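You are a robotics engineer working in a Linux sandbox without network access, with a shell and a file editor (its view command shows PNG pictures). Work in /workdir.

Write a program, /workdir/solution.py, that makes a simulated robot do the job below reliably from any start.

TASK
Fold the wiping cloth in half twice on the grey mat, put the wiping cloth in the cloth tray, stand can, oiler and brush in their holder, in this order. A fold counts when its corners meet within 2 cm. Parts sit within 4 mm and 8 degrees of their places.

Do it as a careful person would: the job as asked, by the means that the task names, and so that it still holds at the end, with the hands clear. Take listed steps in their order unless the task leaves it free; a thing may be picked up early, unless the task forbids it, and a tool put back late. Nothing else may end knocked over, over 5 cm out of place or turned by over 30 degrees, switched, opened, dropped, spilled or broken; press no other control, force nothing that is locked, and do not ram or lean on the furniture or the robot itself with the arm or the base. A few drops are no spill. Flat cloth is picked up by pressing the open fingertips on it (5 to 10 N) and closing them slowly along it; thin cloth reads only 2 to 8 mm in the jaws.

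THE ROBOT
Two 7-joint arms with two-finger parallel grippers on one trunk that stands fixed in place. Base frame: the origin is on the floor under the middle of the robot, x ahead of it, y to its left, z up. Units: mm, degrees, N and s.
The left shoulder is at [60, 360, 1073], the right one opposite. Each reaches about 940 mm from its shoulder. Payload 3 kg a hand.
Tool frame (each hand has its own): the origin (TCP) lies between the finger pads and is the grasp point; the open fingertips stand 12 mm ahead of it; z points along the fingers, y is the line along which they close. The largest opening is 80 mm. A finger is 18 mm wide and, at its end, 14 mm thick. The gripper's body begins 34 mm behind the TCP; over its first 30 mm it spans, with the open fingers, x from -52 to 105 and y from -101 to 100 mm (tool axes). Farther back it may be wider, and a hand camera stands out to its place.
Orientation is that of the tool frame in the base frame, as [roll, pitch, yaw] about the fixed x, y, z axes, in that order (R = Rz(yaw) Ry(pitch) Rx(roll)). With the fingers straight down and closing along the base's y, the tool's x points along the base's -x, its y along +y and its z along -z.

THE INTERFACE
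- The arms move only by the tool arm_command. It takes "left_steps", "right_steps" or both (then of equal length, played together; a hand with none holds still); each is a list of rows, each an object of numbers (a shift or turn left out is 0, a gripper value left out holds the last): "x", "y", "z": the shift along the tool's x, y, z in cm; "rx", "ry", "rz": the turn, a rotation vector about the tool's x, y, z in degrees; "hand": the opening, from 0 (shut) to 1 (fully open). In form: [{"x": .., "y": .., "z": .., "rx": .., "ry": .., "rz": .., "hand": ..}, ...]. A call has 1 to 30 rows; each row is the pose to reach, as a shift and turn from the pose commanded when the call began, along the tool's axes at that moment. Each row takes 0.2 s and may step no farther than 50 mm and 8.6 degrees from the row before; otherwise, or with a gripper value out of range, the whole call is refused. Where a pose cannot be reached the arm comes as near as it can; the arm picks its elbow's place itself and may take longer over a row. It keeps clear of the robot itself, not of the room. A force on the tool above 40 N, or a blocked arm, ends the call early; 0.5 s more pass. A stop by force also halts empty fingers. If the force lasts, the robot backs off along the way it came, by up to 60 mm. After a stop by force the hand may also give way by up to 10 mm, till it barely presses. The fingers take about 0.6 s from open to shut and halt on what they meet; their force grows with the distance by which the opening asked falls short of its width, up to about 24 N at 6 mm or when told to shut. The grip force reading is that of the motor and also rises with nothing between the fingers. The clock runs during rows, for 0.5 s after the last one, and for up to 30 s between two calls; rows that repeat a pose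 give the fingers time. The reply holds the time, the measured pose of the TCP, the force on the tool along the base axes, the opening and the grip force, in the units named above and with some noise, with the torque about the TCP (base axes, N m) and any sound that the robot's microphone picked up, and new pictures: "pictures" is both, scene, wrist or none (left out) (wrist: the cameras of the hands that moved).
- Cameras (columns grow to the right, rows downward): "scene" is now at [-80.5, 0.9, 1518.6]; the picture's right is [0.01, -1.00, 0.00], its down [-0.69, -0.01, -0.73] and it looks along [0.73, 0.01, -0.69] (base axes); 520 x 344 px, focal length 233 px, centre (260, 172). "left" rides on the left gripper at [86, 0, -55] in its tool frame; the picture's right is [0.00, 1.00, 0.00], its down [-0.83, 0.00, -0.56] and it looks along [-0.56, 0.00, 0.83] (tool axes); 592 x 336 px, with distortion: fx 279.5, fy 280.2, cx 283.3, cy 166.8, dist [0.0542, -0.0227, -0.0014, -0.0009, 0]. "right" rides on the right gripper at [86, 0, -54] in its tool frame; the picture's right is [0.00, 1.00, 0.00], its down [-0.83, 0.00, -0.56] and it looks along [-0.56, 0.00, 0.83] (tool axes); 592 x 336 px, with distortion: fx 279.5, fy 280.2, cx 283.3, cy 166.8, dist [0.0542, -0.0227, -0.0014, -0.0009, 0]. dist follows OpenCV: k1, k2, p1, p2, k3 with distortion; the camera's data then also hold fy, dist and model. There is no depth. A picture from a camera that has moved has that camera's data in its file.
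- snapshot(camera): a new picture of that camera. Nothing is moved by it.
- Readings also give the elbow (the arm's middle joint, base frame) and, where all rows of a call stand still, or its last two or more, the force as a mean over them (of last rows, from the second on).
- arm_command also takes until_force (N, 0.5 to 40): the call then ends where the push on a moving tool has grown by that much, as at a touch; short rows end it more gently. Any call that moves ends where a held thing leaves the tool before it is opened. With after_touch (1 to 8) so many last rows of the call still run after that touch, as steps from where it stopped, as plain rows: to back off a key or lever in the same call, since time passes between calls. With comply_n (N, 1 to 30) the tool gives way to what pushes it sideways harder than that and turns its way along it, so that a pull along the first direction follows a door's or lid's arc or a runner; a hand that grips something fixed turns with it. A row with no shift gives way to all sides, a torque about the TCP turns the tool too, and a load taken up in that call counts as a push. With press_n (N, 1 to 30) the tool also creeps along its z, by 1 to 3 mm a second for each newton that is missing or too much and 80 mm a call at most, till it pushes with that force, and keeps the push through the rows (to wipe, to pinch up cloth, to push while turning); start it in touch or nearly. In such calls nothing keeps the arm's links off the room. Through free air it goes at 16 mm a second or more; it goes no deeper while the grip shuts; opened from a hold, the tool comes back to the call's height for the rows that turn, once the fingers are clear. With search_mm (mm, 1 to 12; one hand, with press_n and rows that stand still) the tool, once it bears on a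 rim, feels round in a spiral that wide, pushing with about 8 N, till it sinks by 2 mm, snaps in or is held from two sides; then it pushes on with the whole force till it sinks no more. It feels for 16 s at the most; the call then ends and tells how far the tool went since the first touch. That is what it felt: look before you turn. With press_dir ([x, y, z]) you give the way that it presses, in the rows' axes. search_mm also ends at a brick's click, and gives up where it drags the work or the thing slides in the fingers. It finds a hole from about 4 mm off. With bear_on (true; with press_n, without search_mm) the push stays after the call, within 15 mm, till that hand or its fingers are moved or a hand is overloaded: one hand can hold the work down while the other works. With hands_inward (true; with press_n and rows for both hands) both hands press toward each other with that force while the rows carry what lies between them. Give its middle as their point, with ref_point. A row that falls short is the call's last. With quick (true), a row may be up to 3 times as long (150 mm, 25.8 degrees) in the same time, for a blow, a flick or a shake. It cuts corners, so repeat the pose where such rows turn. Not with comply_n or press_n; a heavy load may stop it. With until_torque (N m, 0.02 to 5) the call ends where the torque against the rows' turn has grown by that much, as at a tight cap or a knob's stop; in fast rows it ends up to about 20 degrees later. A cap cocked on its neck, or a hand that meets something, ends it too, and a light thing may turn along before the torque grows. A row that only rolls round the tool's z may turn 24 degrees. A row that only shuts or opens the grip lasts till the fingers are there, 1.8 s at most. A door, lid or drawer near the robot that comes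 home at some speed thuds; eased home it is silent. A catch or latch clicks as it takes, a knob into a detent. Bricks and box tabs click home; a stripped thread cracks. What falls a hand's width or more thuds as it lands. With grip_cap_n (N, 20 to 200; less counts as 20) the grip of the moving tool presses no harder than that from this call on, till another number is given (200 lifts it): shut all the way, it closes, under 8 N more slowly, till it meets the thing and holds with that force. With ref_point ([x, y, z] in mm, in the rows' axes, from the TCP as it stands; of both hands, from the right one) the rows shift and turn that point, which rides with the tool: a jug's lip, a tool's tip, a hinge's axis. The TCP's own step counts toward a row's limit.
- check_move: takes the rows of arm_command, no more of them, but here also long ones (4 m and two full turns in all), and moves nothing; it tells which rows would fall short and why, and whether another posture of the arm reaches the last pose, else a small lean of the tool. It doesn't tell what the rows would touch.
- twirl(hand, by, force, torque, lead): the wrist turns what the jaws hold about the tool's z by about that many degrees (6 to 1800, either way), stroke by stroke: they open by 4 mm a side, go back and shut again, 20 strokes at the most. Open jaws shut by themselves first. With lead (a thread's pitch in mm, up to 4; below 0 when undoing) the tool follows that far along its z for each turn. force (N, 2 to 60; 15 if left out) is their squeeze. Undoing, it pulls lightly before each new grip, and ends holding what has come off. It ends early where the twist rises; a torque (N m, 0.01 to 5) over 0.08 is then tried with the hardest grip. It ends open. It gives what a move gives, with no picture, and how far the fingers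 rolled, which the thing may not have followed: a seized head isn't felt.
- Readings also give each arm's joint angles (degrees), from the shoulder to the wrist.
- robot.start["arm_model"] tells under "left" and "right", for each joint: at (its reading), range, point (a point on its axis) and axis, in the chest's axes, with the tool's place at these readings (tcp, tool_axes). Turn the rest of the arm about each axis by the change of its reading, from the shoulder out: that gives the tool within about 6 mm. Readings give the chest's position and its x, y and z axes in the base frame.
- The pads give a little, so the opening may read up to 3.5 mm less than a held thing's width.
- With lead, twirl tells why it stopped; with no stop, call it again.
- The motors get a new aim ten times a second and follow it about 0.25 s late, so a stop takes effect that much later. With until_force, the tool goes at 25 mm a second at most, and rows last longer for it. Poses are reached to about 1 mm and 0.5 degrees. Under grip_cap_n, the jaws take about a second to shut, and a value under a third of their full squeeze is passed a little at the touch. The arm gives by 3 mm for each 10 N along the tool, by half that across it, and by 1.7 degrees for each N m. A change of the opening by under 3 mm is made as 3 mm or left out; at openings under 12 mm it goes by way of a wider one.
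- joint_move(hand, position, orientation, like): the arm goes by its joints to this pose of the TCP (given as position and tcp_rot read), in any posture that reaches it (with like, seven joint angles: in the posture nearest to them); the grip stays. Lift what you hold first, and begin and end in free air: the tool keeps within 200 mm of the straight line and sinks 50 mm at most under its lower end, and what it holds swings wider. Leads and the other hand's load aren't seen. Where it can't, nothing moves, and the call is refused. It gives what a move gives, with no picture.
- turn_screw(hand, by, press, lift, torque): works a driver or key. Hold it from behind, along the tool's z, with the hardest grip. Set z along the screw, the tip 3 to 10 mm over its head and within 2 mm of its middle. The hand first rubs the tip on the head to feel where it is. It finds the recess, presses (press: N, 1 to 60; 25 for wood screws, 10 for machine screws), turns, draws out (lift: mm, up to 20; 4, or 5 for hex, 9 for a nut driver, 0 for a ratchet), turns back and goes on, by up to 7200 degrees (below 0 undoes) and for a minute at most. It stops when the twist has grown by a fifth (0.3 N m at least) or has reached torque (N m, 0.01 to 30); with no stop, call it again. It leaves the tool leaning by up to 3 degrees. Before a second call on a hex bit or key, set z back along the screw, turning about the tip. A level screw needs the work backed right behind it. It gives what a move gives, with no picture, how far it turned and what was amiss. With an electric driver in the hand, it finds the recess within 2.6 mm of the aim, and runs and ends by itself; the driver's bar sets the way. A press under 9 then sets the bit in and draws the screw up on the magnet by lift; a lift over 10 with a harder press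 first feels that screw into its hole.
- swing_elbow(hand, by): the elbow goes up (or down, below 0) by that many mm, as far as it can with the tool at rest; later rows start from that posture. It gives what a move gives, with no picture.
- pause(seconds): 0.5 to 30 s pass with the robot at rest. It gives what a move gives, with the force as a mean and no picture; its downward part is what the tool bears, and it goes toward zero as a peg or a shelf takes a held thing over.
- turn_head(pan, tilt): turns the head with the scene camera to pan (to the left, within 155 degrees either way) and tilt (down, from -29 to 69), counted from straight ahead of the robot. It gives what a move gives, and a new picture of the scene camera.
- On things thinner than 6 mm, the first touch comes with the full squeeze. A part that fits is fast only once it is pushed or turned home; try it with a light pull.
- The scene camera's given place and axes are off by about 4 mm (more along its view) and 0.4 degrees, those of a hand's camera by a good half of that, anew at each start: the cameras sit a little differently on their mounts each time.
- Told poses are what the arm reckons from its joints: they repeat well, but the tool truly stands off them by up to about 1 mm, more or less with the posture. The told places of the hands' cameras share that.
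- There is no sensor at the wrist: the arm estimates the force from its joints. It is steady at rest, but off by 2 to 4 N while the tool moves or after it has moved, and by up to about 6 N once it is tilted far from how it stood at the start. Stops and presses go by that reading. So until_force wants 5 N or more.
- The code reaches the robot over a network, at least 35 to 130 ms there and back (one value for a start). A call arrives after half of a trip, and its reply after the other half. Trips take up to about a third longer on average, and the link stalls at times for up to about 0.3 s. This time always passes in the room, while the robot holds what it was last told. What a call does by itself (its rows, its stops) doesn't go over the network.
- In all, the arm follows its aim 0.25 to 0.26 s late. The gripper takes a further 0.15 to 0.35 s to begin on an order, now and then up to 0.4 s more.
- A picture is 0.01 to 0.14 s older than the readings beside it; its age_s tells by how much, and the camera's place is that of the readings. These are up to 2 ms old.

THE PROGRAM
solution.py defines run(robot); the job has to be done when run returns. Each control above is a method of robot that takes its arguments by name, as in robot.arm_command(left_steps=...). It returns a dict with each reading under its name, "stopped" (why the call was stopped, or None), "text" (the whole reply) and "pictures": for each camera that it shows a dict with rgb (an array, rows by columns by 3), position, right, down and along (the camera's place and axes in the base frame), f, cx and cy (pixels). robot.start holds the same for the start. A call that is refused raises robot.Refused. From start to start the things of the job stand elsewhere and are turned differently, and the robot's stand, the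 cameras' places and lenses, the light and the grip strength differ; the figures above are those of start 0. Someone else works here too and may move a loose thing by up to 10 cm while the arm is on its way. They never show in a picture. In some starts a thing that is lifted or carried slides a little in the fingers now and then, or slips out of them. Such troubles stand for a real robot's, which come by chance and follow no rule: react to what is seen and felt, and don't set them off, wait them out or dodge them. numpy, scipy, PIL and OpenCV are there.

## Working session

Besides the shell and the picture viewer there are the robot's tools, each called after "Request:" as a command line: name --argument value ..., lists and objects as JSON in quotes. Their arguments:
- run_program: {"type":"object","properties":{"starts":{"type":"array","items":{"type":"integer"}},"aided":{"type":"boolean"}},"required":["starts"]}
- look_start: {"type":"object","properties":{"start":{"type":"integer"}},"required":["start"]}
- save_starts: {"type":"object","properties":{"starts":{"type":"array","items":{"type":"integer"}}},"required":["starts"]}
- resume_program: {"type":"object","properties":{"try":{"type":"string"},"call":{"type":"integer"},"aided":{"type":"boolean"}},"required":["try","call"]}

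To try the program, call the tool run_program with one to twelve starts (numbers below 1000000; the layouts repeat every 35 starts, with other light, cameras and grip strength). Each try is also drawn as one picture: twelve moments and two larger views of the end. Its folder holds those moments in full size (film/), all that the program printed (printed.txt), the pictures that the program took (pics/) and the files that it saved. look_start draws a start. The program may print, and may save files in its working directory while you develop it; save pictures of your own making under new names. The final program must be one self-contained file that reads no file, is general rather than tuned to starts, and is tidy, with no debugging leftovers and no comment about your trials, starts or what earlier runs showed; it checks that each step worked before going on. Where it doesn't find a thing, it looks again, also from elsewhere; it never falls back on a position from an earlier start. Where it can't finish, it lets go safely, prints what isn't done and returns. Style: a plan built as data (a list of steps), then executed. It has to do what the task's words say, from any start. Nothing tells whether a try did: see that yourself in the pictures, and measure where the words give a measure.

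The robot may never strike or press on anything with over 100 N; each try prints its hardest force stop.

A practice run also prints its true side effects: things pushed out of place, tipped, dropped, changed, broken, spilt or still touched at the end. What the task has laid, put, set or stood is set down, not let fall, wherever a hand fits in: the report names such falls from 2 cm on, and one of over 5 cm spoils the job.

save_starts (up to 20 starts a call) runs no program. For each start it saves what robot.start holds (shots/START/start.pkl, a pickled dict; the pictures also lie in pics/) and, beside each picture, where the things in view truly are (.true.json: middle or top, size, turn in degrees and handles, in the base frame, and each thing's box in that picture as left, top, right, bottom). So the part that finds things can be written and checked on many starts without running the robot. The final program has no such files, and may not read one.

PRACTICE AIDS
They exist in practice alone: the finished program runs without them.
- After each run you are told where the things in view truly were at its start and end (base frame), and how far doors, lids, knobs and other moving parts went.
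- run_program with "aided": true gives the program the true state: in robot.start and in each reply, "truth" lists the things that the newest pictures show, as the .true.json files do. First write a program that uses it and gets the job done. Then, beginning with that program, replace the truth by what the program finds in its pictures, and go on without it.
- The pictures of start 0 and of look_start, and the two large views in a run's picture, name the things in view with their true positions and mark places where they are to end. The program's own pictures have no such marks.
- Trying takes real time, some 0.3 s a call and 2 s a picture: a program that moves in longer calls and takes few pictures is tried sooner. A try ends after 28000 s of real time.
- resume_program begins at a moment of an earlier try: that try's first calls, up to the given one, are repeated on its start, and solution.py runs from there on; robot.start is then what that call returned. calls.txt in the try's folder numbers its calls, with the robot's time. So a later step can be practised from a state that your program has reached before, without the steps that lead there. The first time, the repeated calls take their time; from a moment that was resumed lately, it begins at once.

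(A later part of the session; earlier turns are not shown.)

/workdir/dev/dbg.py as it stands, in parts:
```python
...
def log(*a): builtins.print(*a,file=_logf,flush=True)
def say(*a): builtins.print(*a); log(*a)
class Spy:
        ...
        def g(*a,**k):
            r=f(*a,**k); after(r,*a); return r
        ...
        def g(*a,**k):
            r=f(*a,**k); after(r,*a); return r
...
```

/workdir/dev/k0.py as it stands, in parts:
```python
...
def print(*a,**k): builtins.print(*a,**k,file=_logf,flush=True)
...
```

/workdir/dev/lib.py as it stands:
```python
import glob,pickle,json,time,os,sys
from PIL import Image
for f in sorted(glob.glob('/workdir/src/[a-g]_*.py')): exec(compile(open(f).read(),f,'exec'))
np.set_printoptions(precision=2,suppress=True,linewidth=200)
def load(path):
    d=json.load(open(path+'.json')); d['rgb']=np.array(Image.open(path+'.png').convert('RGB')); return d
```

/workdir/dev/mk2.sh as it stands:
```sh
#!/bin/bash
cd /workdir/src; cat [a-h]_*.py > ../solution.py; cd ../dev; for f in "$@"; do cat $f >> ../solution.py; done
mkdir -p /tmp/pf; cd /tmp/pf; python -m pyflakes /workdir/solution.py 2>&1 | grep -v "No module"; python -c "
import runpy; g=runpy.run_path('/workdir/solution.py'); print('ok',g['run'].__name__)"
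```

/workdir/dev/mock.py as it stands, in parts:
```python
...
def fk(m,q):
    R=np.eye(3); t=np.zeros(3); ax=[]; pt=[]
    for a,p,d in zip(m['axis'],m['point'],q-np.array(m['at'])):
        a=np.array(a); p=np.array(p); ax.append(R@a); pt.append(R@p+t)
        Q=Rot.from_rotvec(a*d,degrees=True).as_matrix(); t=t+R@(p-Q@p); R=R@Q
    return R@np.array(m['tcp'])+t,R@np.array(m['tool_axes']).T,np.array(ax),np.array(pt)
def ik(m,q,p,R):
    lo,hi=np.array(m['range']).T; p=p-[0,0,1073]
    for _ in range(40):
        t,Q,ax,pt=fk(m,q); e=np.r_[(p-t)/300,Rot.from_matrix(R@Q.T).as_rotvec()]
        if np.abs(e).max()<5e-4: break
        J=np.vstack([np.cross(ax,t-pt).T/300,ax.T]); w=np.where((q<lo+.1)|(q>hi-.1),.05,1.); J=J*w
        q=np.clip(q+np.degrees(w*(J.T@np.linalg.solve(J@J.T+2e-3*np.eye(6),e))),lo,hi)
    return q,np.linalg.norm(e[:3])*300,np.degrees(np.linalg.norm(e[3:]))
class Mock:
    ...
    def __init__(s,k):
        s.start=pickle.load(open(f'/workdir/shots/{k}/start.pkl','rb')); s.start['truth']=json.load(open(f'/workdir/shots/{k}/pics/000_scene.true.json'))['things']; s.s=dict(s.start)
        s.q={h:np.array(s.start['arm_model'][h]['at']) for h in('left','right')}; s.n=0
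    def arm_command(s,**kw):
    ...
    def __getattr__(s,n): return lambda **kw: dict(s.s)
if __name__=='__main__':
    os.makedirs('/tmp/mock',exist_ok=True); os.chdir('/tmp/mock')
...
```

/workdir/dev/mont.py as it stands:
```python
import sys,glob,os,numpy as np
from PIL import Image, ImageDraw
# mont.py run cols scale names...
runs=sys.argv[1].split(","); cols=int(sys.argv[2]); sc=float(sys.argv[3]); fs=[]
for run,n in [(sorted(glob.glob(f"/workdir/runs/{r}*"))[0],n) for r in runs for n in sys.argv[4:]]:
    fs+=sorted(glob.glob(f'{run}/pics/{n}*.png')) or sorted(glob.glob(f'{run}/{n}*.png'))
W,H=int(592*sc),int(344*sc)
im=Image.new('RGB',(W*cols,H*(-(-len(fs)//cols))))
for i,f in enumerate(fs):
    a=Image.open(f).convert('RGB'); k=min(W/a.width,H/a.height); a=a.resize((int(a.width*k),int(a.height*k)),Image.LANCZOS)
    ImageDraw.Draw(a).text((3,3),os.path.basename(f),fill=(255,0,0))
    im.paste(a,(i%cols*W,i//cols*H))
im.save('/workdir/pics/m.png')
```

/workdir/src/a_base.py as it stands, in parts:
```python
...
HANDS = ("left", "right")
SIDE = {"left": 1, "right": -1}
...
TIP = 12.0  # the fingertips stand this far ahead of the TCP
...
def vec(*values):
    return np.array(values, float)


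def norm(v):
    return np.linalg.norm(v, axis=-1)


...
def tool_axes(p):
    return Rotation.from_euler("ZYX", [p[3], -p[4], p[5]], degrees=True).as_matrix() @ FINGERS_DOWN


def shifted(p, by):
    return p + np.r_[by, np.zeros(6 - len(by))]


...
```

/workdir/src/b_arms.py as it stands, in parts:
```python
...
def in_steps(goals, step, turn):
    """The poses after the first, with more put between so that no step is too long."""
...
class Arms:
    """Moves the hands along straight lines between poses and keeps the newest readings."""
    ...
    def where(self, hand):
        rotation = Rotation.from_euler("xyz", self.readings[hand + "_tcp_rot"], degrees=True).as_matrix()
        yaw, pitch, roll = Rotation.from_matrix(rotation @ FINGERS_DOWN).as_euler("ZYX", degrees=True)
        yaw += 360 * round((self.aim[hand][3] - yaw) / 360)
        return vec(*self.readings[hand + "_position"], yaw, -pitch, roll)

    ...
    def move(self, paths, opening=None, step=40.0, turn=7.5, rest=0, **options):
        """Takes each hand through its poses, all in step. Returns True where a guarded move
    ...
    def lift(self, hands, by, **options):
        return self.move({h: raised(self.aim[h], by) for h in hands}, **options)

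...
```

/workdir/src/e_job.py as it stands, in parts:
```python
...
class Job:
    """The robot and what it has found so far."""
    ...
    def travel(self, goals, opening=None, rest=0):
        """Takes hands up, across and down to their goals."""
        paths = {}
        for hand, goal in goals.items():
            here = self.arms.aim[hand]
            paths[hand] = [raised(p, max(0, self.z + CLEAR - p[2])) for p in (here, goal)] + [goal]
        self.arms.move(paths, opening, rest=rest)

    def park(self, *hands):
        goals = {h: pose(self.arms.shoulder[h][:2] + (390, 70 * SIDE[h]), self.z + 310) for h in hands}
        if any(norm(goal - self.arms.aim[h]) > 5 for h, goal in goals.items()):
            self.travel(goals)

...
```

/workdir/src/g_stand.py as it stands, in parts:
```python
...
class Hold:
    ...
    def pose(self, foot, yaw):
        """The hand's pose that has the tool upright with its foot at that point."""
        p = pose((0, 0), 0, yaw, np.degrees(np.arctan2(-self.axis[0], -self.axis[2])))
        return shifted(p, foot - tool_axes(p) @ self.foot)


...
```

```bash
cd /workdir; cat > dev/f2.py <<'E'
import sys,glob,re,numpy as np
for d in sorted(glob.glob(f'/workdir/runs/{sys.argv[1]}_*'),key=lambda d:int(d.split('start')[1])):
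    t=open(d+'/log.txt').read(); 
    if 'STEP fold the cloth in half again' not in t: continue
    s=t.split('STEP fold the cloth in half again')[1].split('STEP')[0]
    tr=lambda l:np.array(re.search(r'TRUE \[(.*?)\]',l).group(1).split(),float).reshape(4,3)
    h=[l for l in s.split('\n') if l.startswith('HOVER')][-1]; c=[l for l in s.split('\n') if l.startswith('CLOTH')][-1]; g=[l for l in s.split('\n') if l.startswith('GATHER')][-1]
    j=[l for l in s.split('\n') if 'gather>jaws' in l][-1]; P=[np.array(x.split(),float) for x in re.findall(r'[lr] \[(.*?)\]',j)]
    T=tr(h); mid=T.mean(0); v=T[1]+T[2]-T[0]-T[3]; v/=np.linalg.norm(v); u=np.array([-v[1],v[0],0]); C=tr(c); C-=C.mean(0)
    print(d.split('_')[1],'grip',[(round((p[:3]-mid)@v,1).item(),round((p[:3]-mid)@u).__int__()) for p in P],g[12:],'ADCB',' '.join(f'{a:.0f},{b:.0f}' for a,b,_ in C[[0,3,2,1]]))
E
python dev/f2.py 022; python dev/f2.py 023
```

```text
start0 grip [(1.8, 123), (1.6, 17)] [(4.8, 7.1), (5.6, 8.6)] ADCB -6,0 -6,4 2,-0 8,-4
start1 grip [(2.4, 129), (-0.0, 17)] [(4.4, 3.4), (5.1, 5.8)] ADCB -4,-3 -4,-2 2,4 6,2
start2 grip [(-0.1, 128), (0.6, 17)] [(4.2, 7.5), (5.3, 11.2)] ADCB 1,-8 -7,4 -3,4 8,-0
start3 grip [(1.7, 124), (1.0, 16)] [(5.2, 7.0), (5.0, 5.6)] ADCB -5,-0 -6,2 1,2 9,-4
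start0 grip [(-1.7, 128), (-3.0, 16)] [(5.2, 8.4), (5.2, 9.5)] ADCB -4,2 -4,2 2,1 6,-4
start1 grip [(-1.9, 129), (-3.2, 17)] [(4.4, 3.3), (5.4, 8.3)] ADCB -2,-7 -4,-3 -0,7 6,2
start2 grip [(-3.7, 128), (-3.7, 15)] [(4.6, 7.1), (4.9, 12.2)] ADCB 3,-4 4,-2 -9,4 2,0
start3 grip [(-2.3, 130), (-3.7, 15)] [(6.8, 13.5), (8.5, 4.4)] ADCB 4,-4 3,-2 -7,2 1,4
start4 grip [(-3.1, 130), (-4.7, 16)] [(4.9, 11.8), (6.5, 28.8)] ADCB 6,-6 -6,5 -6,4 6,-4
start5 grip [(-2.1, 130), (-3.7, 17)] [(4.1, 4.6), (6.0, 12.6)] ADCB 4,-6 5,-1 -12,5 2,2
start6 grip [(-3.4, 129), (-2.6, 17)] [(4.3, 6.6), (4.8, 15.7)] ADCB 4,-10 -6,0 -2,7 4,3
start7 grip [(-3.4, 130), (-4.5, 16)] [(5.6, 7.0), (7.8, 14.6)] ADCB 4,-2 -2,4 -2,0 2,-4
start8 grip [(-0.7, 127), (-3.5, 17)] [(4.3, 5.2), (7.0, 14.5)] ADCB 8,-11 -8,5 -4,4 4,3
start9 grip [(-3.6, 125), (-4.7, 16)] [(8.0, 19.0), (6.0, 12.1)] ADCB 5,-0 0,8 -9,-4 4,-4
```

```bash
cd /workdir; cat dev/k1.py | cut -c1-220 | head -60; for r in 006 007 008 009 010 011 012 013 014; do echo "== $r"; for d in runs/${r}_start[0-3]; do grep -h "fold" $d/printed.txt | tail -1 | cut -c1-90; done; done
```

```text
def shut(b,hands,g0,g1,f=7,pictures=None,rep=1,relax=0):
    n=int((g0-11)/3.3)
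    rows=[{'hand': float(g)/80} for g in np.repeat(np.linspace(g0,11,n+1)[1:],rep)]
    for i in range(0,len(rows),30): b.raw('pinch',press_n=f,**{h+'_steps':rows[i:i+30] for h in hands})
    r=b.raw('shut',pictures=pictures or 'none',**{h+'_steps':[{'z':-relax/10}]*bool(relax)+[{'z':-relax/10,'hand':g1/80}]*2 for h in hands})
    return ' '.join(f"{r[h+'_opening']}/{r[h+'_grasp_force']:.0f}" for h in hands)
def spine(b,pl,pr,ang,g,g1,f,lean,yc,x1,pull=0,pics=None,rep=1,relax=0):
    u=unit(pl-pr); off=12*np.sin(np.radians(lean)); pl=pl+off*u; pr=pr-off*u
    b.go('above',g=g,hold=1,left=[P(pl+u*d,z,ang-90,0,-lean) for d,z in((30,850),(0,790),(0,763))],right=[P(pr-u*d,z,ang+90,0,lean) for d,z in((30,850),(0,790),(0,763))])
    c0=corners(b)
    press(b,BOTH,f); o=shut(b,BOTH,g,g1,f,pics,rep,relax); d=np.abs(corners(b)-c0)[:,0].astype(int)
    W=np.linalg.norm((b.pose('left')-b.pose('right'))[:2])+pull
    def both(*pts): return dict(left=[P((x,yc+W/2),z,-90,0,-lean) for x,z in pts],right=[P((x,yc-W/2),z,90,0,lean) for x,z in pts])
    b.go('lift',step=15,**rel(b,BOTH,z=70))
    xm=b.pose('left')[0]
    r=b.go('lift',step=20,hold=2,pictures=pics,**both((xm,925),(515,925),(515,815)))
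    if pics: say(o,'>',r['left_opening'],r['right_opening'],'gath',*d,'hang',*[int(815-c[2]) for c in b.cloth['own_corners']])
    b.go('lay',step=12,**both((580,790),(x1-50,772),(x1,765)))
    opens(b,BOTH,30)
    b.go('up',step=15,**rel(b,BOTH,x=5,z=60))
def first(b,g1=3,pull=1):
    A,B,C,D=corners(b); u=unit(A-B); v=V(u[1],-u[0])
    slide(b,(A+B)/2+50*v,angle(v),[((615,160),0)])
    b.go('view',left=P((600,170),950),g=60,pictures='wrist')
    A,B,C,D=corners(b); u=unit(A+D-B-C); v=V(u[1],-u[0]); ang=angle(v)
    spine(b,(A+D)/2-14*u,(B+C)/2+14*u,ang,40,g1,7,0,160,725,pull)
    b.go('view',left=P((600,170),950),right=P((560,-120),950,90),g=60,pictures='wrist'); cloth(b,'fold1')
    A,B,C,D=corners(b); u=unit(A+D-B-C); v=V(u[1],-u[0]); ang=angle(v)
    slide(b,(A+B+C+D)/4+v*74,ang,[((700,160),-15),((711,150),-75),((711,120),-90)])
    b.go('view',left=P((711,230),900,-90),g=60,pictures='wrist')
def second(b,g=50,g1=6,f=10,lean=9,iso=18,iss=18,rep=1,relax=0,bias=0,pull=0):
    A,B,C,D=corners(b); v=unit(A+D-B-C); u=V(-v[1],v[0]); ang=angle(v)
    p=(A+B+C+D)/4+v*bias
    spine(b,p-iso*u,p-(147-iss)*u,ang,g,g1,f,lean,115,718,pull,'wrist',rep,relax)
    b.go('view',left=P((580,140),900),right=P((560,-120),950,90),g=80,pictures='wrist'); cloth(b,f'fold2 [{spread(b)}]')
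def carry(b,g=50,g1=7,out=12,zc=805):
    R=['right']; c=corners(b).mean(0)+V(73,-73)
    slide(b,c,0,[((705,100),-30),((735,85),-90)],g=60,z=768); c=V(735,85)
    b.go('away',left=P((560,380),950),g=80)
    p=c-V(0,73-g/2+out)
    b.go('above',right=[P(p,850),P(p,768)],g=g,hold=1); press(b,R,6); o=shut(b,R,g,g1,6,'wrist'); s0=spread(b)
    b.go('drag',right=[P(p+V(5,-5),790),P(p+V(25,-25),zc),P((792,-60),zc),P((810,-110),790),P((812,-145),770)],step=10,pictures='wrist'); say('grab',o,s0,spread(b))
    opens(b,R,35); b.go('up',step=15,**rel(b,R,y=0,z=50),pictures='wrist')
    c=V(*b.cloth['centre'][:2]); t=V(815,-135)
    if c[1]>-60: return
    slide(b,c,0,[(t,0)],g=60,h='right',z=772)
    b.go('view',right=P((720,-135),900,0),g=80,pictures='wrist'); cloth(b,f'tray [{spread(b)}]')
== 006
[8] fold t=27.7 real=66 stop=None | l [762.1, 321.7, 815.0] [-179.9, -0.2, 90.0] F[-2.1, 0
[8] fold t=19.8 real=45 stop=None | l [761.2, 324.6, 815.0] [180.0, 0.1, 45.0] F[-0.7, -1.
== 007
fold2 [[720, 205, 741], [716, 155, 742], [748, 193, 741], [719, 232, 741]] 0.27 781.0
fold2 [[724, 192, 743], [669, 153, 742], [718, 173, 744], [722, 194, 741]] 0.29 767.0
fold2 [[709, 181, 743], [660, 152, 741], [700, 169, 743], [705, 182, 741]] 0.26 774.0
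== 008
fold2 [[754, 114, 743], [714, 111, 741], [724, 89, 741], [734, 90, 752]] 0.28 769.0
fold2 [[719, 80, 741], [712, 74, 741], [702, 72, 741], [720, 82, 742]] 0.26 761.0
fold2 [[725, 235, 743], [734, 232, 744], [737, 234, 746], [720, 231, 741]] 0.26 770.0
== 009
== 010
fold2 300 [[565, 234, 741], [863, 230, 741], [861, 235, 743], [563, 241, 742]] 0.51 756.0
fold2 52 [[712, 182, 741], [764, 188, 742], [738, 223, 741], [726, 214, 741]] 0.28 774.0
fold2 299 [[566, 234, 741], [863, 228, 741], [861, 234, 743], [564, 240, 742]] 0.51 756.0
fold2 299 [[566, 235, 741], [863, 228, 741], [861, 234, 743], [564, 240, 742]] 0.5 756.0
== 011
fold2 [23] 733,193 721,181 724,204 711,200 0.27 760
fold2 [32] 718,197 712,198 720,228 718,196 0.28 778
fold2 [27] 715,202 734,186 718,205 711,200 0.26 771
fold2 [57] 717,199 723,170 724,227 702,206 0.3 775
== 012
fold2 [34] 607,205 584,189 580,185 585,191 0.27 768
fold2 [123] 597,199 584,188 532,103 533,94 0.32 772
fold2 [33] 606,202 583,186 581,181 584,185 0.28 767
fold2 [88] 399,91 350,146 349,108 401,74 0.29 48
== 013
fold2 [33] 607,205 584,188 581,184 582,185 0.27 766
fold2 [36] 607,207 584,190 579,184 582,189 0.27 769
fold2 [45] 606,190 597,186 597,185 571,161 0.27 768
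fold2 [20] 616,186 597,192 603,194 604,180 0.26 770
== 014
fold2 [18] 616,195 600,187 601,188 603,186 0.26 770
fold2 [29] 621,203 599,184 600,183 601,186 0.27 767
fold2 [25] 616,194 600,187 600,187 596,179 0.26 767
fold2 [27] 620,200 598,184 599,183 605,193 0.26 770
```

```bash
cd /workdir/dev; cat > t6.py <<'E'
from lib import *
import mock
M=mock.Mock(0); A=Arms(M)
def edge_grip(hand,tip,pitch,splay=10,angle=0):
    yaw,nl,roll=Rotation.from_euler("ZXY",[angle-90*SIDE[hand],SIDE[hand]*pitch,-splay],degrees=True).as_euler("ZYX",degrees=True)
    p=pose((0,0),0,yaw,-nl,roll); return shifted(p,vec(*tip)-TIP*tool_axes(p)[:,2])
print(np.array(M.start['arm_model']['left']['range']).T)
A.move({h:pose((450,430*SIDE[h]),1050) for h in HANDS})
for x,z,th in ((520,900,30),(510,760,70),(546,742,70),(520,900,50),(520,1040,30),(520,980,20),(760,860,10),(690,835,10),(594,759,45),(540,830,45)):
    A.move({h:edge_grip(h,(x,100+62*SIDE[h],z),th) for h in HANDS}); print(x,z,th,M.q['left'].round(),M.q['right'].round())
A.move({'left':pose((450,430),1050)})
for x,y,z,th in ((546,80,742,70),(540,80,920,30),(700,-50,930,20),(895,-135,900,40),(850,-135,830,25),(766,-135,762,15)):
    A.move({'right':edge_grip('right',(x,y,z),th,0)}); print(x,y,z,th,M.q['right'].round())
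E
python t6.py; python mont.py 023_start9 2 1.2 002_scene 014_left
```

```text
[[-164.  -99. -164.    6. -164.  -33. -209.]
 [ 164.   99.  164.  174.  164.  179.  119.]]
520 900 30 [  10.    8.    1.  140. -105.   -4.   25.] [-15.  30.  56. 126. -88.  30.  15.]
510 760 70 [  10.   33.   17.  149. -164.   73.   84.] [  11.   49.   37.  128. -147.   76.   64.]
546 742 70 [  21.   36.    6.  141. -164.   69.   90.] [  11.   53.   35.  122. -150.   73.   63.]
520 900 50 [  13.    4.   10.  143. -156.   19.   81.] [  -5.   25.   49.  129. -118.   39.   45.]
520 1040 30 [ 38. -18. -18. 152. -24.  14. -51.] [-26.   3.  67. 130. -36.  23. -22.]
520 980 20 [ 49. -10. -27. 150.  -8.  17. -63.] [-22.  18.  63. 127. -43.  29. -19.]
760 860 10 [  37.   43.  -26.   93.   38.   40. -100.] [  1.  64.  45.  68. -45.  51. -43.]
690 835 10 [  41.   36.  -24.  110.   41.   30. -104.] [ -4.  56.  45.  88. -49.  41. -34.]
  REACH 10 left [586. 164. 767.] 47 13 [ 59.  43. -41. 143. -25. -33. -35.]
594 759 45 [ 59.  43. -41. 143. -25. -33. -35.] [  22.   44.   15.  107. -127.   27.   56.]
  REACH 11 left [532. 164. 838.] 17 7 [ 71.  31. -48. 153. -13. -33. -45.]
540 830 45 [ 71.  31. -48. 153. -13. -33. -45.] [  23.   30.   17.  120. -120.   27.   54.]
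  REACH 12 left [523. 191. 860.] 0 1 [ 71.  29. -46. 156.   0. -33. -49.]
546 80 742 70 [  39.   50.   15.  110. -124.   66.   65.]
540 80 920 30 [ 16.  24.  30. 116. -63.  36.   3.]
700 -50 930 20 [ -2.  33.  33. 102. -43.  38. -34.]
895 -135 900 40 [  2.  58.  19.  68. -57.  24. -36.]
850 -135 830 25 [ -2.  60.  26.  72. -49.  34. -45.]
766 -135 762 15 [ -5.  57.  27.  87. -48.  33. -42.]
```

View /workdir/runs/023_start9/film/03_55s.png

```text
The path /workdir/runs/023_start9/film/03_55s.png does not exist. Please provide a valid path.
```

View /workdir/runs/023_start9/film.png

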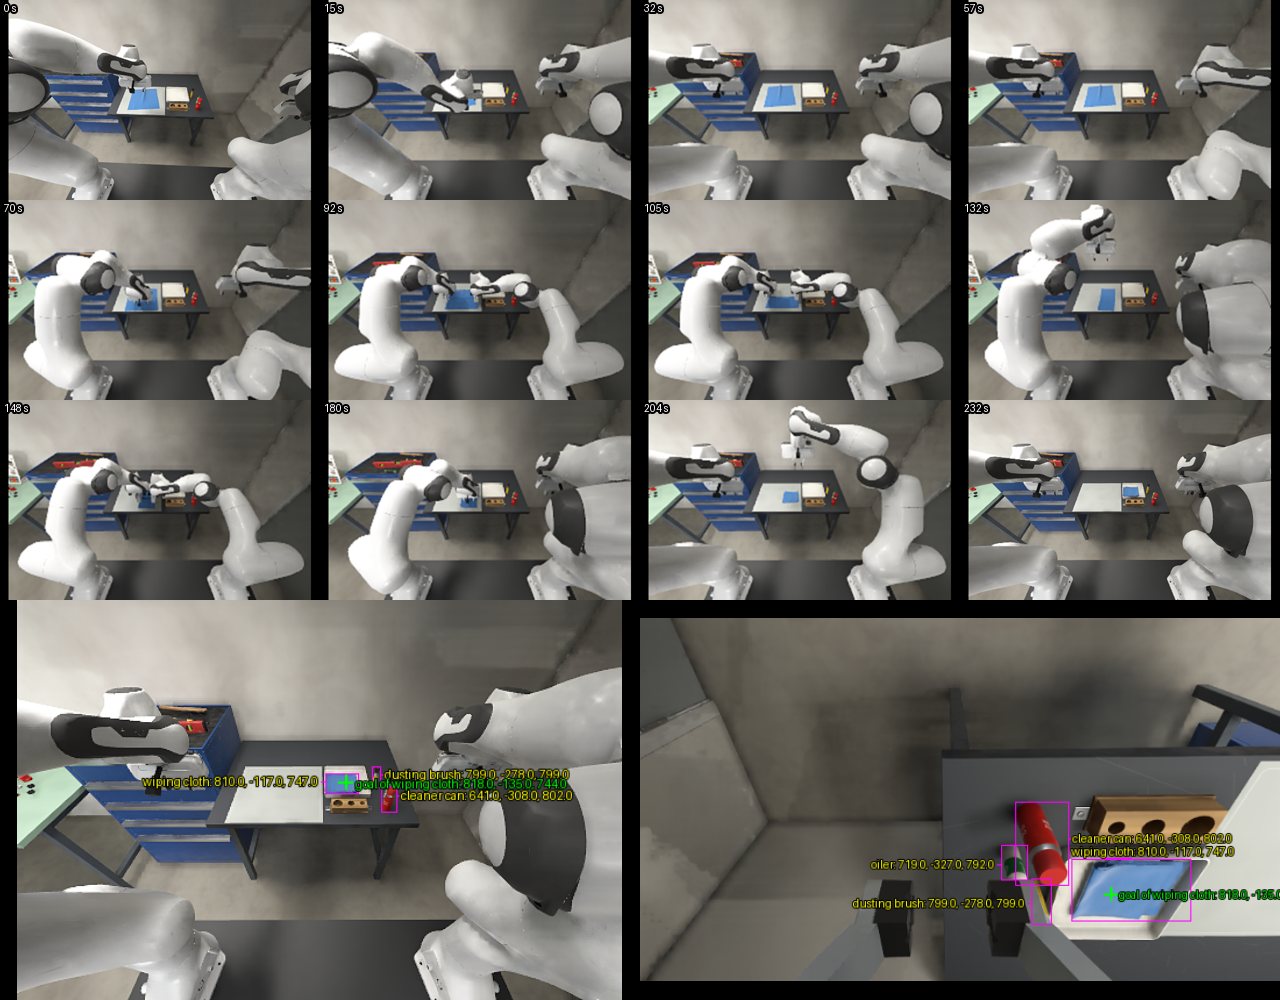

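```bash
cd /workdir; python - <<'E'
import pickle,numpy as np
s=pickle.load(open('shots/0/start.pkl','rb'))
np.set_printoptions(precision=2,suppress=True)
for h in ('left','right'):
    m=s['arm_model'][h]
    for k in ('at','axis','point','tcp','tool_axes'): print(h,k,np.array(m[k]).round(2).tolist())
    break
print(s['arm_model']['right']['range'])
E
```

```text
left at [20.55, -2.09, 5.8, 126.74, 0.24, 55.34, 26.18]
left axis [[0.0, 0.0, -1.0], [0.35, 0.94, 0.0], [0.03, -0.01, -1.0], [0.44, 0.9, 0.0], [-0.74, 0.36, 0.57], [0.44, 0.9, 0.0], [-0.0, -0.0, 1.0]]
left point [[60.0, 360.0, 0.0], [60.0, 360.0, 0.0], [49.2, 364.0, 315.8], [123.1, 327.4, 318.8], [448.4, 166.9, 168.2], [448.4, 166.9, 168.2], [527.4, 128.1, 61.2]]
left tcp [527.4, 128.1, -38.8]
left tool_axes [[-1.0, 0.0, -0.0], [0.0, 1.0, 0.0], [0.0, 0.0, -1.0]]
[[-164.0, 164.0], [-99.0, 99.0], [-164.0, 164.0], [6.0, 174.0], [-164.0, 164.0], [-33.0, 179.0], [-209.0, 119.0]]
```

```bash
cd /workdir/dev; cat > e16.py <<'E'
def edge_grip(hand,tip,pitch,splay=10,angle=0):
    yaw,nl,roll=Rotation.from_euler("ZXY",[angle-90*SIDE[hand],SIDE[hand]*pitch,-splay],degrees=True).as_euler("ZYX",degrees=True)
    p=pose((0,0),0,yaw,-nl,roll); return shifted(p,vec(*tip)-TIP*tool_axes(p)[:,2])
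def run(robot):
    robot=Spy(robot); job=Job(robot); A=job.arms
    job.park(*HANDS)
    job.travel({'left':pose((510,100),765)},0); A.lift(['left'],-25); A.move({'left':pose((560,100),740)},step=4,until_force=5); say('edge',A.where('left')[0]+9); A.move({'left':pose((510,100),740)})
    for th,yc in ((35,100),(45,100),(55,100),(70,100),(45,70),(55,70)):
        job.park(*HANDS); res=[]
        try:
            job.travel({h:edge_grip(h,(560,yc+62*SIDE[h],930),10) for h in HANDS},10)
            for x,z in ((520,900),(520,742),(520,1040),(520,980),(760,860),(594,785),(520,850)):
                t0=A.readings['t']; A.move({h:edge_grip(h,(x,yc+62*SIDE[h],z),th if x<540 else min(th,45)) for h in HANDS},step=15)
                q=[A.readings[h+'_joint angles'] for h in HANDS]; log('Q',th,x,z,q,A.readings['t']-t0)
                res.append(' '.join(f'{a[4]:.0f},{a[5]:.0f}' for a in q))
            A.move({h:edge_grip(h,(560,yc+62*SIDE[h],930),10) for h in HANDS})
        except Exception as e:
            res.append(repr(e)[:40]); A.lift(HANDS,30)
        say(th,yc,' | '.join(res))
E
./mk2.sh dbg.py e16.py
```

```text
ok run
```

Request:
run_program --starts '[0]'

```text
start 0: the program ran to its end; ended at 137 s after 43 calls; force stops 0; side effects: none; picture: runs/024_start0/film.png
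truly, at the start (base frame, mm): wiping cloth middle [765.0, 195.0, 742.0], its own corners [[604.0, 327.0, 741.0], [633.0, 33.0, 741.0], [926.0, 79.0, 741.0], [899.0, 343.0, 741.0]], 95% lying open; grey mat top [760.0, 200.0, 740.0], turned -90.0 degrees; cloth tray top [818.0, -135.0, 744.0], turned -90.0 degrees; cleaner can middle [654.0, -308.0, 802.0], turned -65.0 degrees; oiler middle [858.0, -324.0, 792.0], turned -79.0 degrees; dusting brush middle [785.0, -331.0, 799.0], turned -78.0 degrees
truly, at the end (base frame, mm): wiping cloth middle [765.0, 195.0, 742.0], its own corners [[604.0, 327.0, 741.0], [633.0, 33.0, 741.0], [926.0, 79.0, 741.0], [899.0, 343.0, 741.0]], 95% lying open; grey mat top [760.0, 200.0, 740.0], turned -90.0 degrees; cloth tray top [818.0, -135.0, 744.0], turned -90.0 degrees; cleaner can middle [654.0, -308.0, 802.0], turned -65.0 degrees; oiler middle [858.0, -324.0, 792.0], turned -79.0 degrees; dusting brush middle [785.0, -331.0, 799.0], turned -78.0 degrees; cloth tray middle [818.0, -135.0, 755.0], turned -90.0 degrees
edge 549.8
35 100 7,-20 -87,15 | Failed("a pose is out of the arm's reach
45 100 Failed("a pose is out of the arm's reach
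55 100 Failed("a pose is out of the arm's reach
70 100 -159,50 -142,73 | Failed("a pose is out of the arm's reach
45 70 -137,20 -130,72 | -154,43 -149,68 | -127,-14 -113,77 | -132,0 -120,74 | -118,19 -130,53 | -146,36 -144,64 | -140,33 -138,73
55 70 -148,31 -141,74 | -162,56 -158,74 | -145,1 -123,76 | -147,13 -130,75 | -117,12 -128,51 | -148,31 -143,62 | -151,41 -148,76
```

```bash
cd /workdir; grep "^Q\|reach" runs/024_start0/log.txt | cut -c1-330; python - <<'E'
import pickle
for k in (0,1,2):
    s=pickle.load(open(f'shots/{k}/start.pkl','rb')); print(s['left_joint angles'],s['right_joint angles'])
E
```

```text
Q 35 520 900 [[54.5, 8.4, -27.9, 157.5, 6.7, -20.5, -71.8], [22.8, 18.4, 14.9, 126.2, -86.8, 15.4, 24.2]] 1.6999999999999993
      ['left hand out of reach, approached as far as the arm can: row 6 (row 6: joint 6 at its end (1 is at the shoulder); short by 10.0 mm and 0.0 degrees)']
35 100 7,-20 -87,15 | Failed("a pose is out of the arm's reach
      ['left hand out of reach, approached as far as the arm can: row 6 (row 6: joint 6 at its end (1 is at the shoulder); short by 5.0 mm and 3.0 degrees)']
45 100 Failed("a pose is out of the arm's reach
      ['left hand out of reach, approached as far as the arm can: row 7 (row 7: joint 6 at its end (1 is at the shoulder); short by 8.0 mm and 6.0 degrees)']
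55 100 Failed("a pose is out of the arm's reach
Q 70 520 900 [[14.0, 4.6, 13.5, 153.9, -159.1, 50.2, 84.5], [162.7, -42.9, -114.0, 136.1, -142.3, 73.4, 47.5]] 5.899999999999999
      ['right hand out of reach, approached as far as the arm can: row 10 (row 10: joint 1, 5 at its end (1 is at the shoulder); short by 16.0 mm and 1.0 degrees)']
70 100 -159,50 -142,73 | Failed("a pose is out of the arm's reach
Q 45 520 900 [[-38.6, 12.6, 61.2, 141.5, -137.3, 20.1, 56.6], [140.3, -72.4, -96.0, 136.9, -130.5, 71.9, 16.3]] 4.299999999999997
Q 45 520 742 [[-26.4, 44.5, 45.6, 137.2, -154.1, 43.4, 55.2], [149.3, -80.8, -115.5, 128.7, -149.3, 68.2, 25.2]] 2.799999999999997
Q 45 520 1040 [[-45.1, -19.1, 60.9, 134.0, -126.9, -14.2, 59.9], [135.7, -69.2, -77.9, 135.5, -113.1, 76.6, 6.4]] 4.5
Q 45 520 980 [[-40.2, -6.6, 60.5, 138.0, -131.5, 0.4, 59.7], [137.2, -70.1, -85.7, 137.0, -120.5, 74.2, 11.0]] 1.4000000000000057
Q 45 760 860 [[-23.4, 51.2, 42.8, 98.9, -117.6, 19.1, 10.4], [154.8, -84.8, -104.2, 91.9, -130.0, 52.8, -7.9]] 4.200000000000003
Q 45 594 785 [[-32.8, 47.0, 50.7, 127.7, -146.4, 35.5, 41.3], [147.1, -82.9, -110.0, 120.7, -144.2, 64.0, 14.3]] 3.0999999999999943
Q 45 520 850 [[-41.9, 29.4, 63.0, 142.6, -140.5, 33.0, 48.3], [142.5, -77.2, -102.1, 135.5, -137.7, 72.8, 17.8]] 2.0
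Q 55 520 900 [[-32.6, 9.4, 58.8, 145.4, -147.9, 30.7, 69.8], [142.4, -67.5, -99.2, 139.4, -140.6, 74.3, 24.3]] 2.299999999999997
Q 55 520 742 [[-20.5, 42.9, 41.7, 140.8, -161.5, 55.7, 63.9], [154.2, -76.1, -119.6, 130.4, -158.1, 73.7, 34.4]] 2.700000000000003
Q 55 520 1040 [[-25.0, -17.0, 48.1, 138.2, -145.0, 1.4, 77.8], [134.9, -64.7, -79.8, 138.9, -123.1, 75.8, 12.7]] 4.599999999999994
Q 55 520 980 [[-24.6, -8.4, 50.3, 142.2, -146.6, 13.2, 77.1], [137.4, -65.4, -87.9, 140.1, -130.5, 74.7, 18.0]] 1.4000000000000057
Q 55 760 860 [[-12.7, 45.8, 29.3, 96.9, -117.2, 11.6, 18.9], [155.6, -82.6, -106.1, 91.6, -128.3, 51.3, -6.7]] 4.1000000000000085
Q 55 594 785 [[-22.8, 40.1, 41.8, 126.5, -148.5, 30.8, 51.7], [148.1, -80.4, -111.0, 120.5, -143.0, 62.5, 16.0]] 3.3999999999999773
Q 55 520 850 [[-27.8, 21.3, 53.0, 145.5, -150.9, 40.9, 65.6], [145.0, -72.8, -105.5, 137.7, -147.6, 75.7, 24.8]] 2.1000000000000227
[20.6, -2.1, 5.8, 126.7, 0.2, 55.3, 26.2] [-49.0, -21.8, -0.2, 142.4, -0.1, 59.3, -49.1]
[16.3, -1.5, 4.9, 121.1, 0.2, 60.3, 21.1] [2.6, -0.7, 1.3, 119.2, 0.0, 61.5, 3.9]
[9.0, 14.7, 5.7, 109.3, -1.7, 56.1, 15.5] [7.5, -0.3, 4.3, 131.2, 0.0, 49.1, 11.8]
```

```bash
cd /workdir/dev; cat > t7.py <<'E'
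from lib import *
import mock
from mock import ik,fk
M=mock.Mock(0)
def edge_grip(hand,tip,pitch,splay=10,angle=0):
    yaw,nl,roll=Rotation.from_euler("ZXY",[angle-90*SIDE[hand],SIDE[hand]*pitch,-splay],degrees=True).as_euler("ZYX",degrees=True)
    p=pose((0,0),0,yaw,-nl,roll); return shifted(p,vec(*tip)-TIP*tool_axes(p)[:,2])
rng=np.random.default_rng(0)
def explore(h,poses,n=60):
    m=M.start['arm_model'][h]; lo,hi=np.array(m['range']).T; path=[poses[0]]+[k[0] for k in in_steps([p[None] for p in poses],25,6)]; out=[]
    for _ in range(n):
        q=np.array([rng.uniform(-70,70),rng.uniform(5,50),rng.uniform(-70,70),130,rng.choice([-1,1])*rng.uniform(60,160),40,rng.uniform(-150,90)])
        for _ in range(3): q,e,a=ik(m,q,path[0][:3].copy(),tool_axes(path[0]))
        if e>1 or a>.5: continue
        Q=[q]
        for p in path[1:]:
            q,e,a=ik(m,q,p[:3].copy(),tool_axes(p)); Q.append(q)
            if e>1 or a>.5: break
        else:
            Q=np.array(Q); el=np.array([fk(m,q)[3][3] for q in Q])+[0,0,1073]
            out.append((np.minimum(Q-lo,hi-Q).min(),abs(np.diff(Q,axis=0)).max(),Q,el))
    out.sort(key=lambda o:-(min(o[0],30)-2*o[1]))
    for mg,sp,Q,el in out[:3]+out[len(out)//2:][:1]: print(h,'margin %.0f speed %.0f'%(mg,sp),Q[0].round(),'q2',Q[:,1].min().round(),Q[:,1].max().round(),'q5',Q[:,4].min().round(),Q[:,4].max().round(),'q6',Q[:,5].min().round(),Q[:,5].max().round(),'elbow',el[0].round(),el[:,2].min().round())
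if __name__=='__main__':
  for th in (45,55):
    for h in HANDS: explore(h,[edge_grip(h,(x,90+62*SIDE[h],z),t) for x,z,t in ((520,900,th),(530,735,th),(520,1040,th),(520,980,th),(760,860,th),(594,760,45),(520,850,th))],40)
  explore('right',[edge_grip('right',(x,y,z),t,0) for x,y,z,t in ((520,60,900,50),(530,60,735,50),(540,60,930,45),(895,-135,900,40),(850,-135,830,30),(766,-135,762,15),(740,-135,850,15))])
E
python t7.py
```

```text
left margin 0 speed 5 [ -50.  -99.  101.  151.  134.   57. -125.] q2 -99.0 -99.0 q5 112.0 157.0 q6 43.0 68.0 elbow [ -76.   70. 1008.] 982.0
left margin 0 speed 5 [ 105.  -99.  -98.  155. -143.   77.  -11.] q2 -99.0 -96.0 q5 -164.0 -121.0 q6 56.0 87.0 elbow [ 219.  639. 1013.] 986.0
left margin 0 speed 5 [ 105.  -99.  -98.  155. -143.   77.  -11.] q2 -99.0 -96.0 q5 -164.0 -121.0 q6 56.0 87.0 elbow [ 219.  639. 1013.] 986.0
left margin 0 speed 19 [ 104.   26.  -71.  138.  161.   10. -209.] q2 11.0 69.0 q5 120.0 164.0 q6 -13.0 31.0 elbow [  94.  181. 1344.] 1143.0
right margin 31 speed 7 [  16.   18.   24.  128. -111.   25.   45.] q2 0.0 51.0 q5 -133.0 -74.0 q6 17.0 36.0 elbow [ 214. -281. 1350.] 1212.0
right margin 31 speed 8 [   8.   19.   33.  128. -111.   27.   44.] q2 0.0 52.0 q5 -133.0 -75.0 q6 18.0 39.0 elbow [ 223. -293. 1348.] 1207.0
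right margin 30 speed 8 [   5.   20.   36.  128. -111.   28.   43.] q2 0.0 53.0 q5 -134.0 -75.0 q6 18.0 40.0 elbow [ 227. -297. 1347.] 1205.0
right margin 0 speed 10 [  54.   28.    4.  127.   70.  -33. -115.] q2 28.0 55.0 q5 31.0 70.0 q6 -33.0 7.0 elbow [ 186. -178. 1313.] 1191.0
left margin 1 speed 6 [   1.    4.   24.  146. -154.   27.   80.] q2 -15.0 41.0 q5 -163.0 -140.0 q6 4.0 50.0 elbow [ 158.  325. 1383.] 1262.0
left margin 0 speed 8 [  31.    4.   -6.  145. -155.   26.   83.] q2 -14.0 40.0 q5 -164.0 -130.0 q6 9.0 46.0 elbow [ 153.  314. 1383.] 1264.0
left margin 0 speed 8 [  39.    4.  -14.  145. -156.   26.   83.] q2 -15.0 40.0 q5 -164.0 -128.0 q6 10.0 45.0 elbow [ 152.  310. 1382.] 1264.0
left margin 0 speed 10 [  50.    4.  -25.  145. -156.   26.   85.] q2 -16.0 40.0 q5 -164.0 -126.0 q6 10.0 43.0 elbow [ 150.  306. 1382.] 1264.0
right margin 28 speed 6 [  64.   18.  -22.  128. -122.   25.   66.] q2 0.0 53.0 q5 -136.0 -98.0 q6 2.0 33.0 elbow [ 162. -220. 1350.] 1204.0
right margin 28 speed 6 [  44.   17.   -1.  129. -122.   30.   62.] q2 0.0 49.0 q5 -136.0 -98.0 q6 11.0 40.0 elbow [ 183. -244. 1352.] 1217.0
right margin 27 speed 6 [  72.   19.  -30.  127. -123.   23.   68.] q2 0.0 55.0 q5 -136.0 -98.0 q6 -1.0 30.0 elbow [ 152. -209. 1347.] 1196.0
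right margin 0 speed 6 [ -48.  -99.  103.  129.  122.   32. -104.] q2 -99.0 -99.0 q5 108.0 145.0 q6 13.0 46.0 elbow [ -88.  -77. 1006.] 983.0
right margin 40 speed 6 [ 28.  21.  20. 124. -97.  40.  38.] q2 19.0 59.0 q5 -115.0 -48.0 q6 21.0 45.0 elbow [ 211. -247. 1340.] 1171.0
right margin 39 speed 6 [ 23.  22.  26. 124. -98.  42.  38.] q2 20.0 60.0 q5 -116.0 -51.0 q6 23.0 48.0 elbow [ 218. -254. 1339.] 1168.0
right margin 40 speed 6 [ 31.  21.  17. 124. -97.  39.  38.] q2 19.0 59.0 q5 -114.0 -46.0 q6 20.0 44.0 elbow [ 206. -243. 1341.] 1173.0
right margin 23 speed 6 [120.  65. -66. 126.  65.   7. -73.] q2 55.0 76.0 q5 55.0 73.0 q6 -7.0 41.0 elbow [ -26.  -62. 1176.] 1093.0
```

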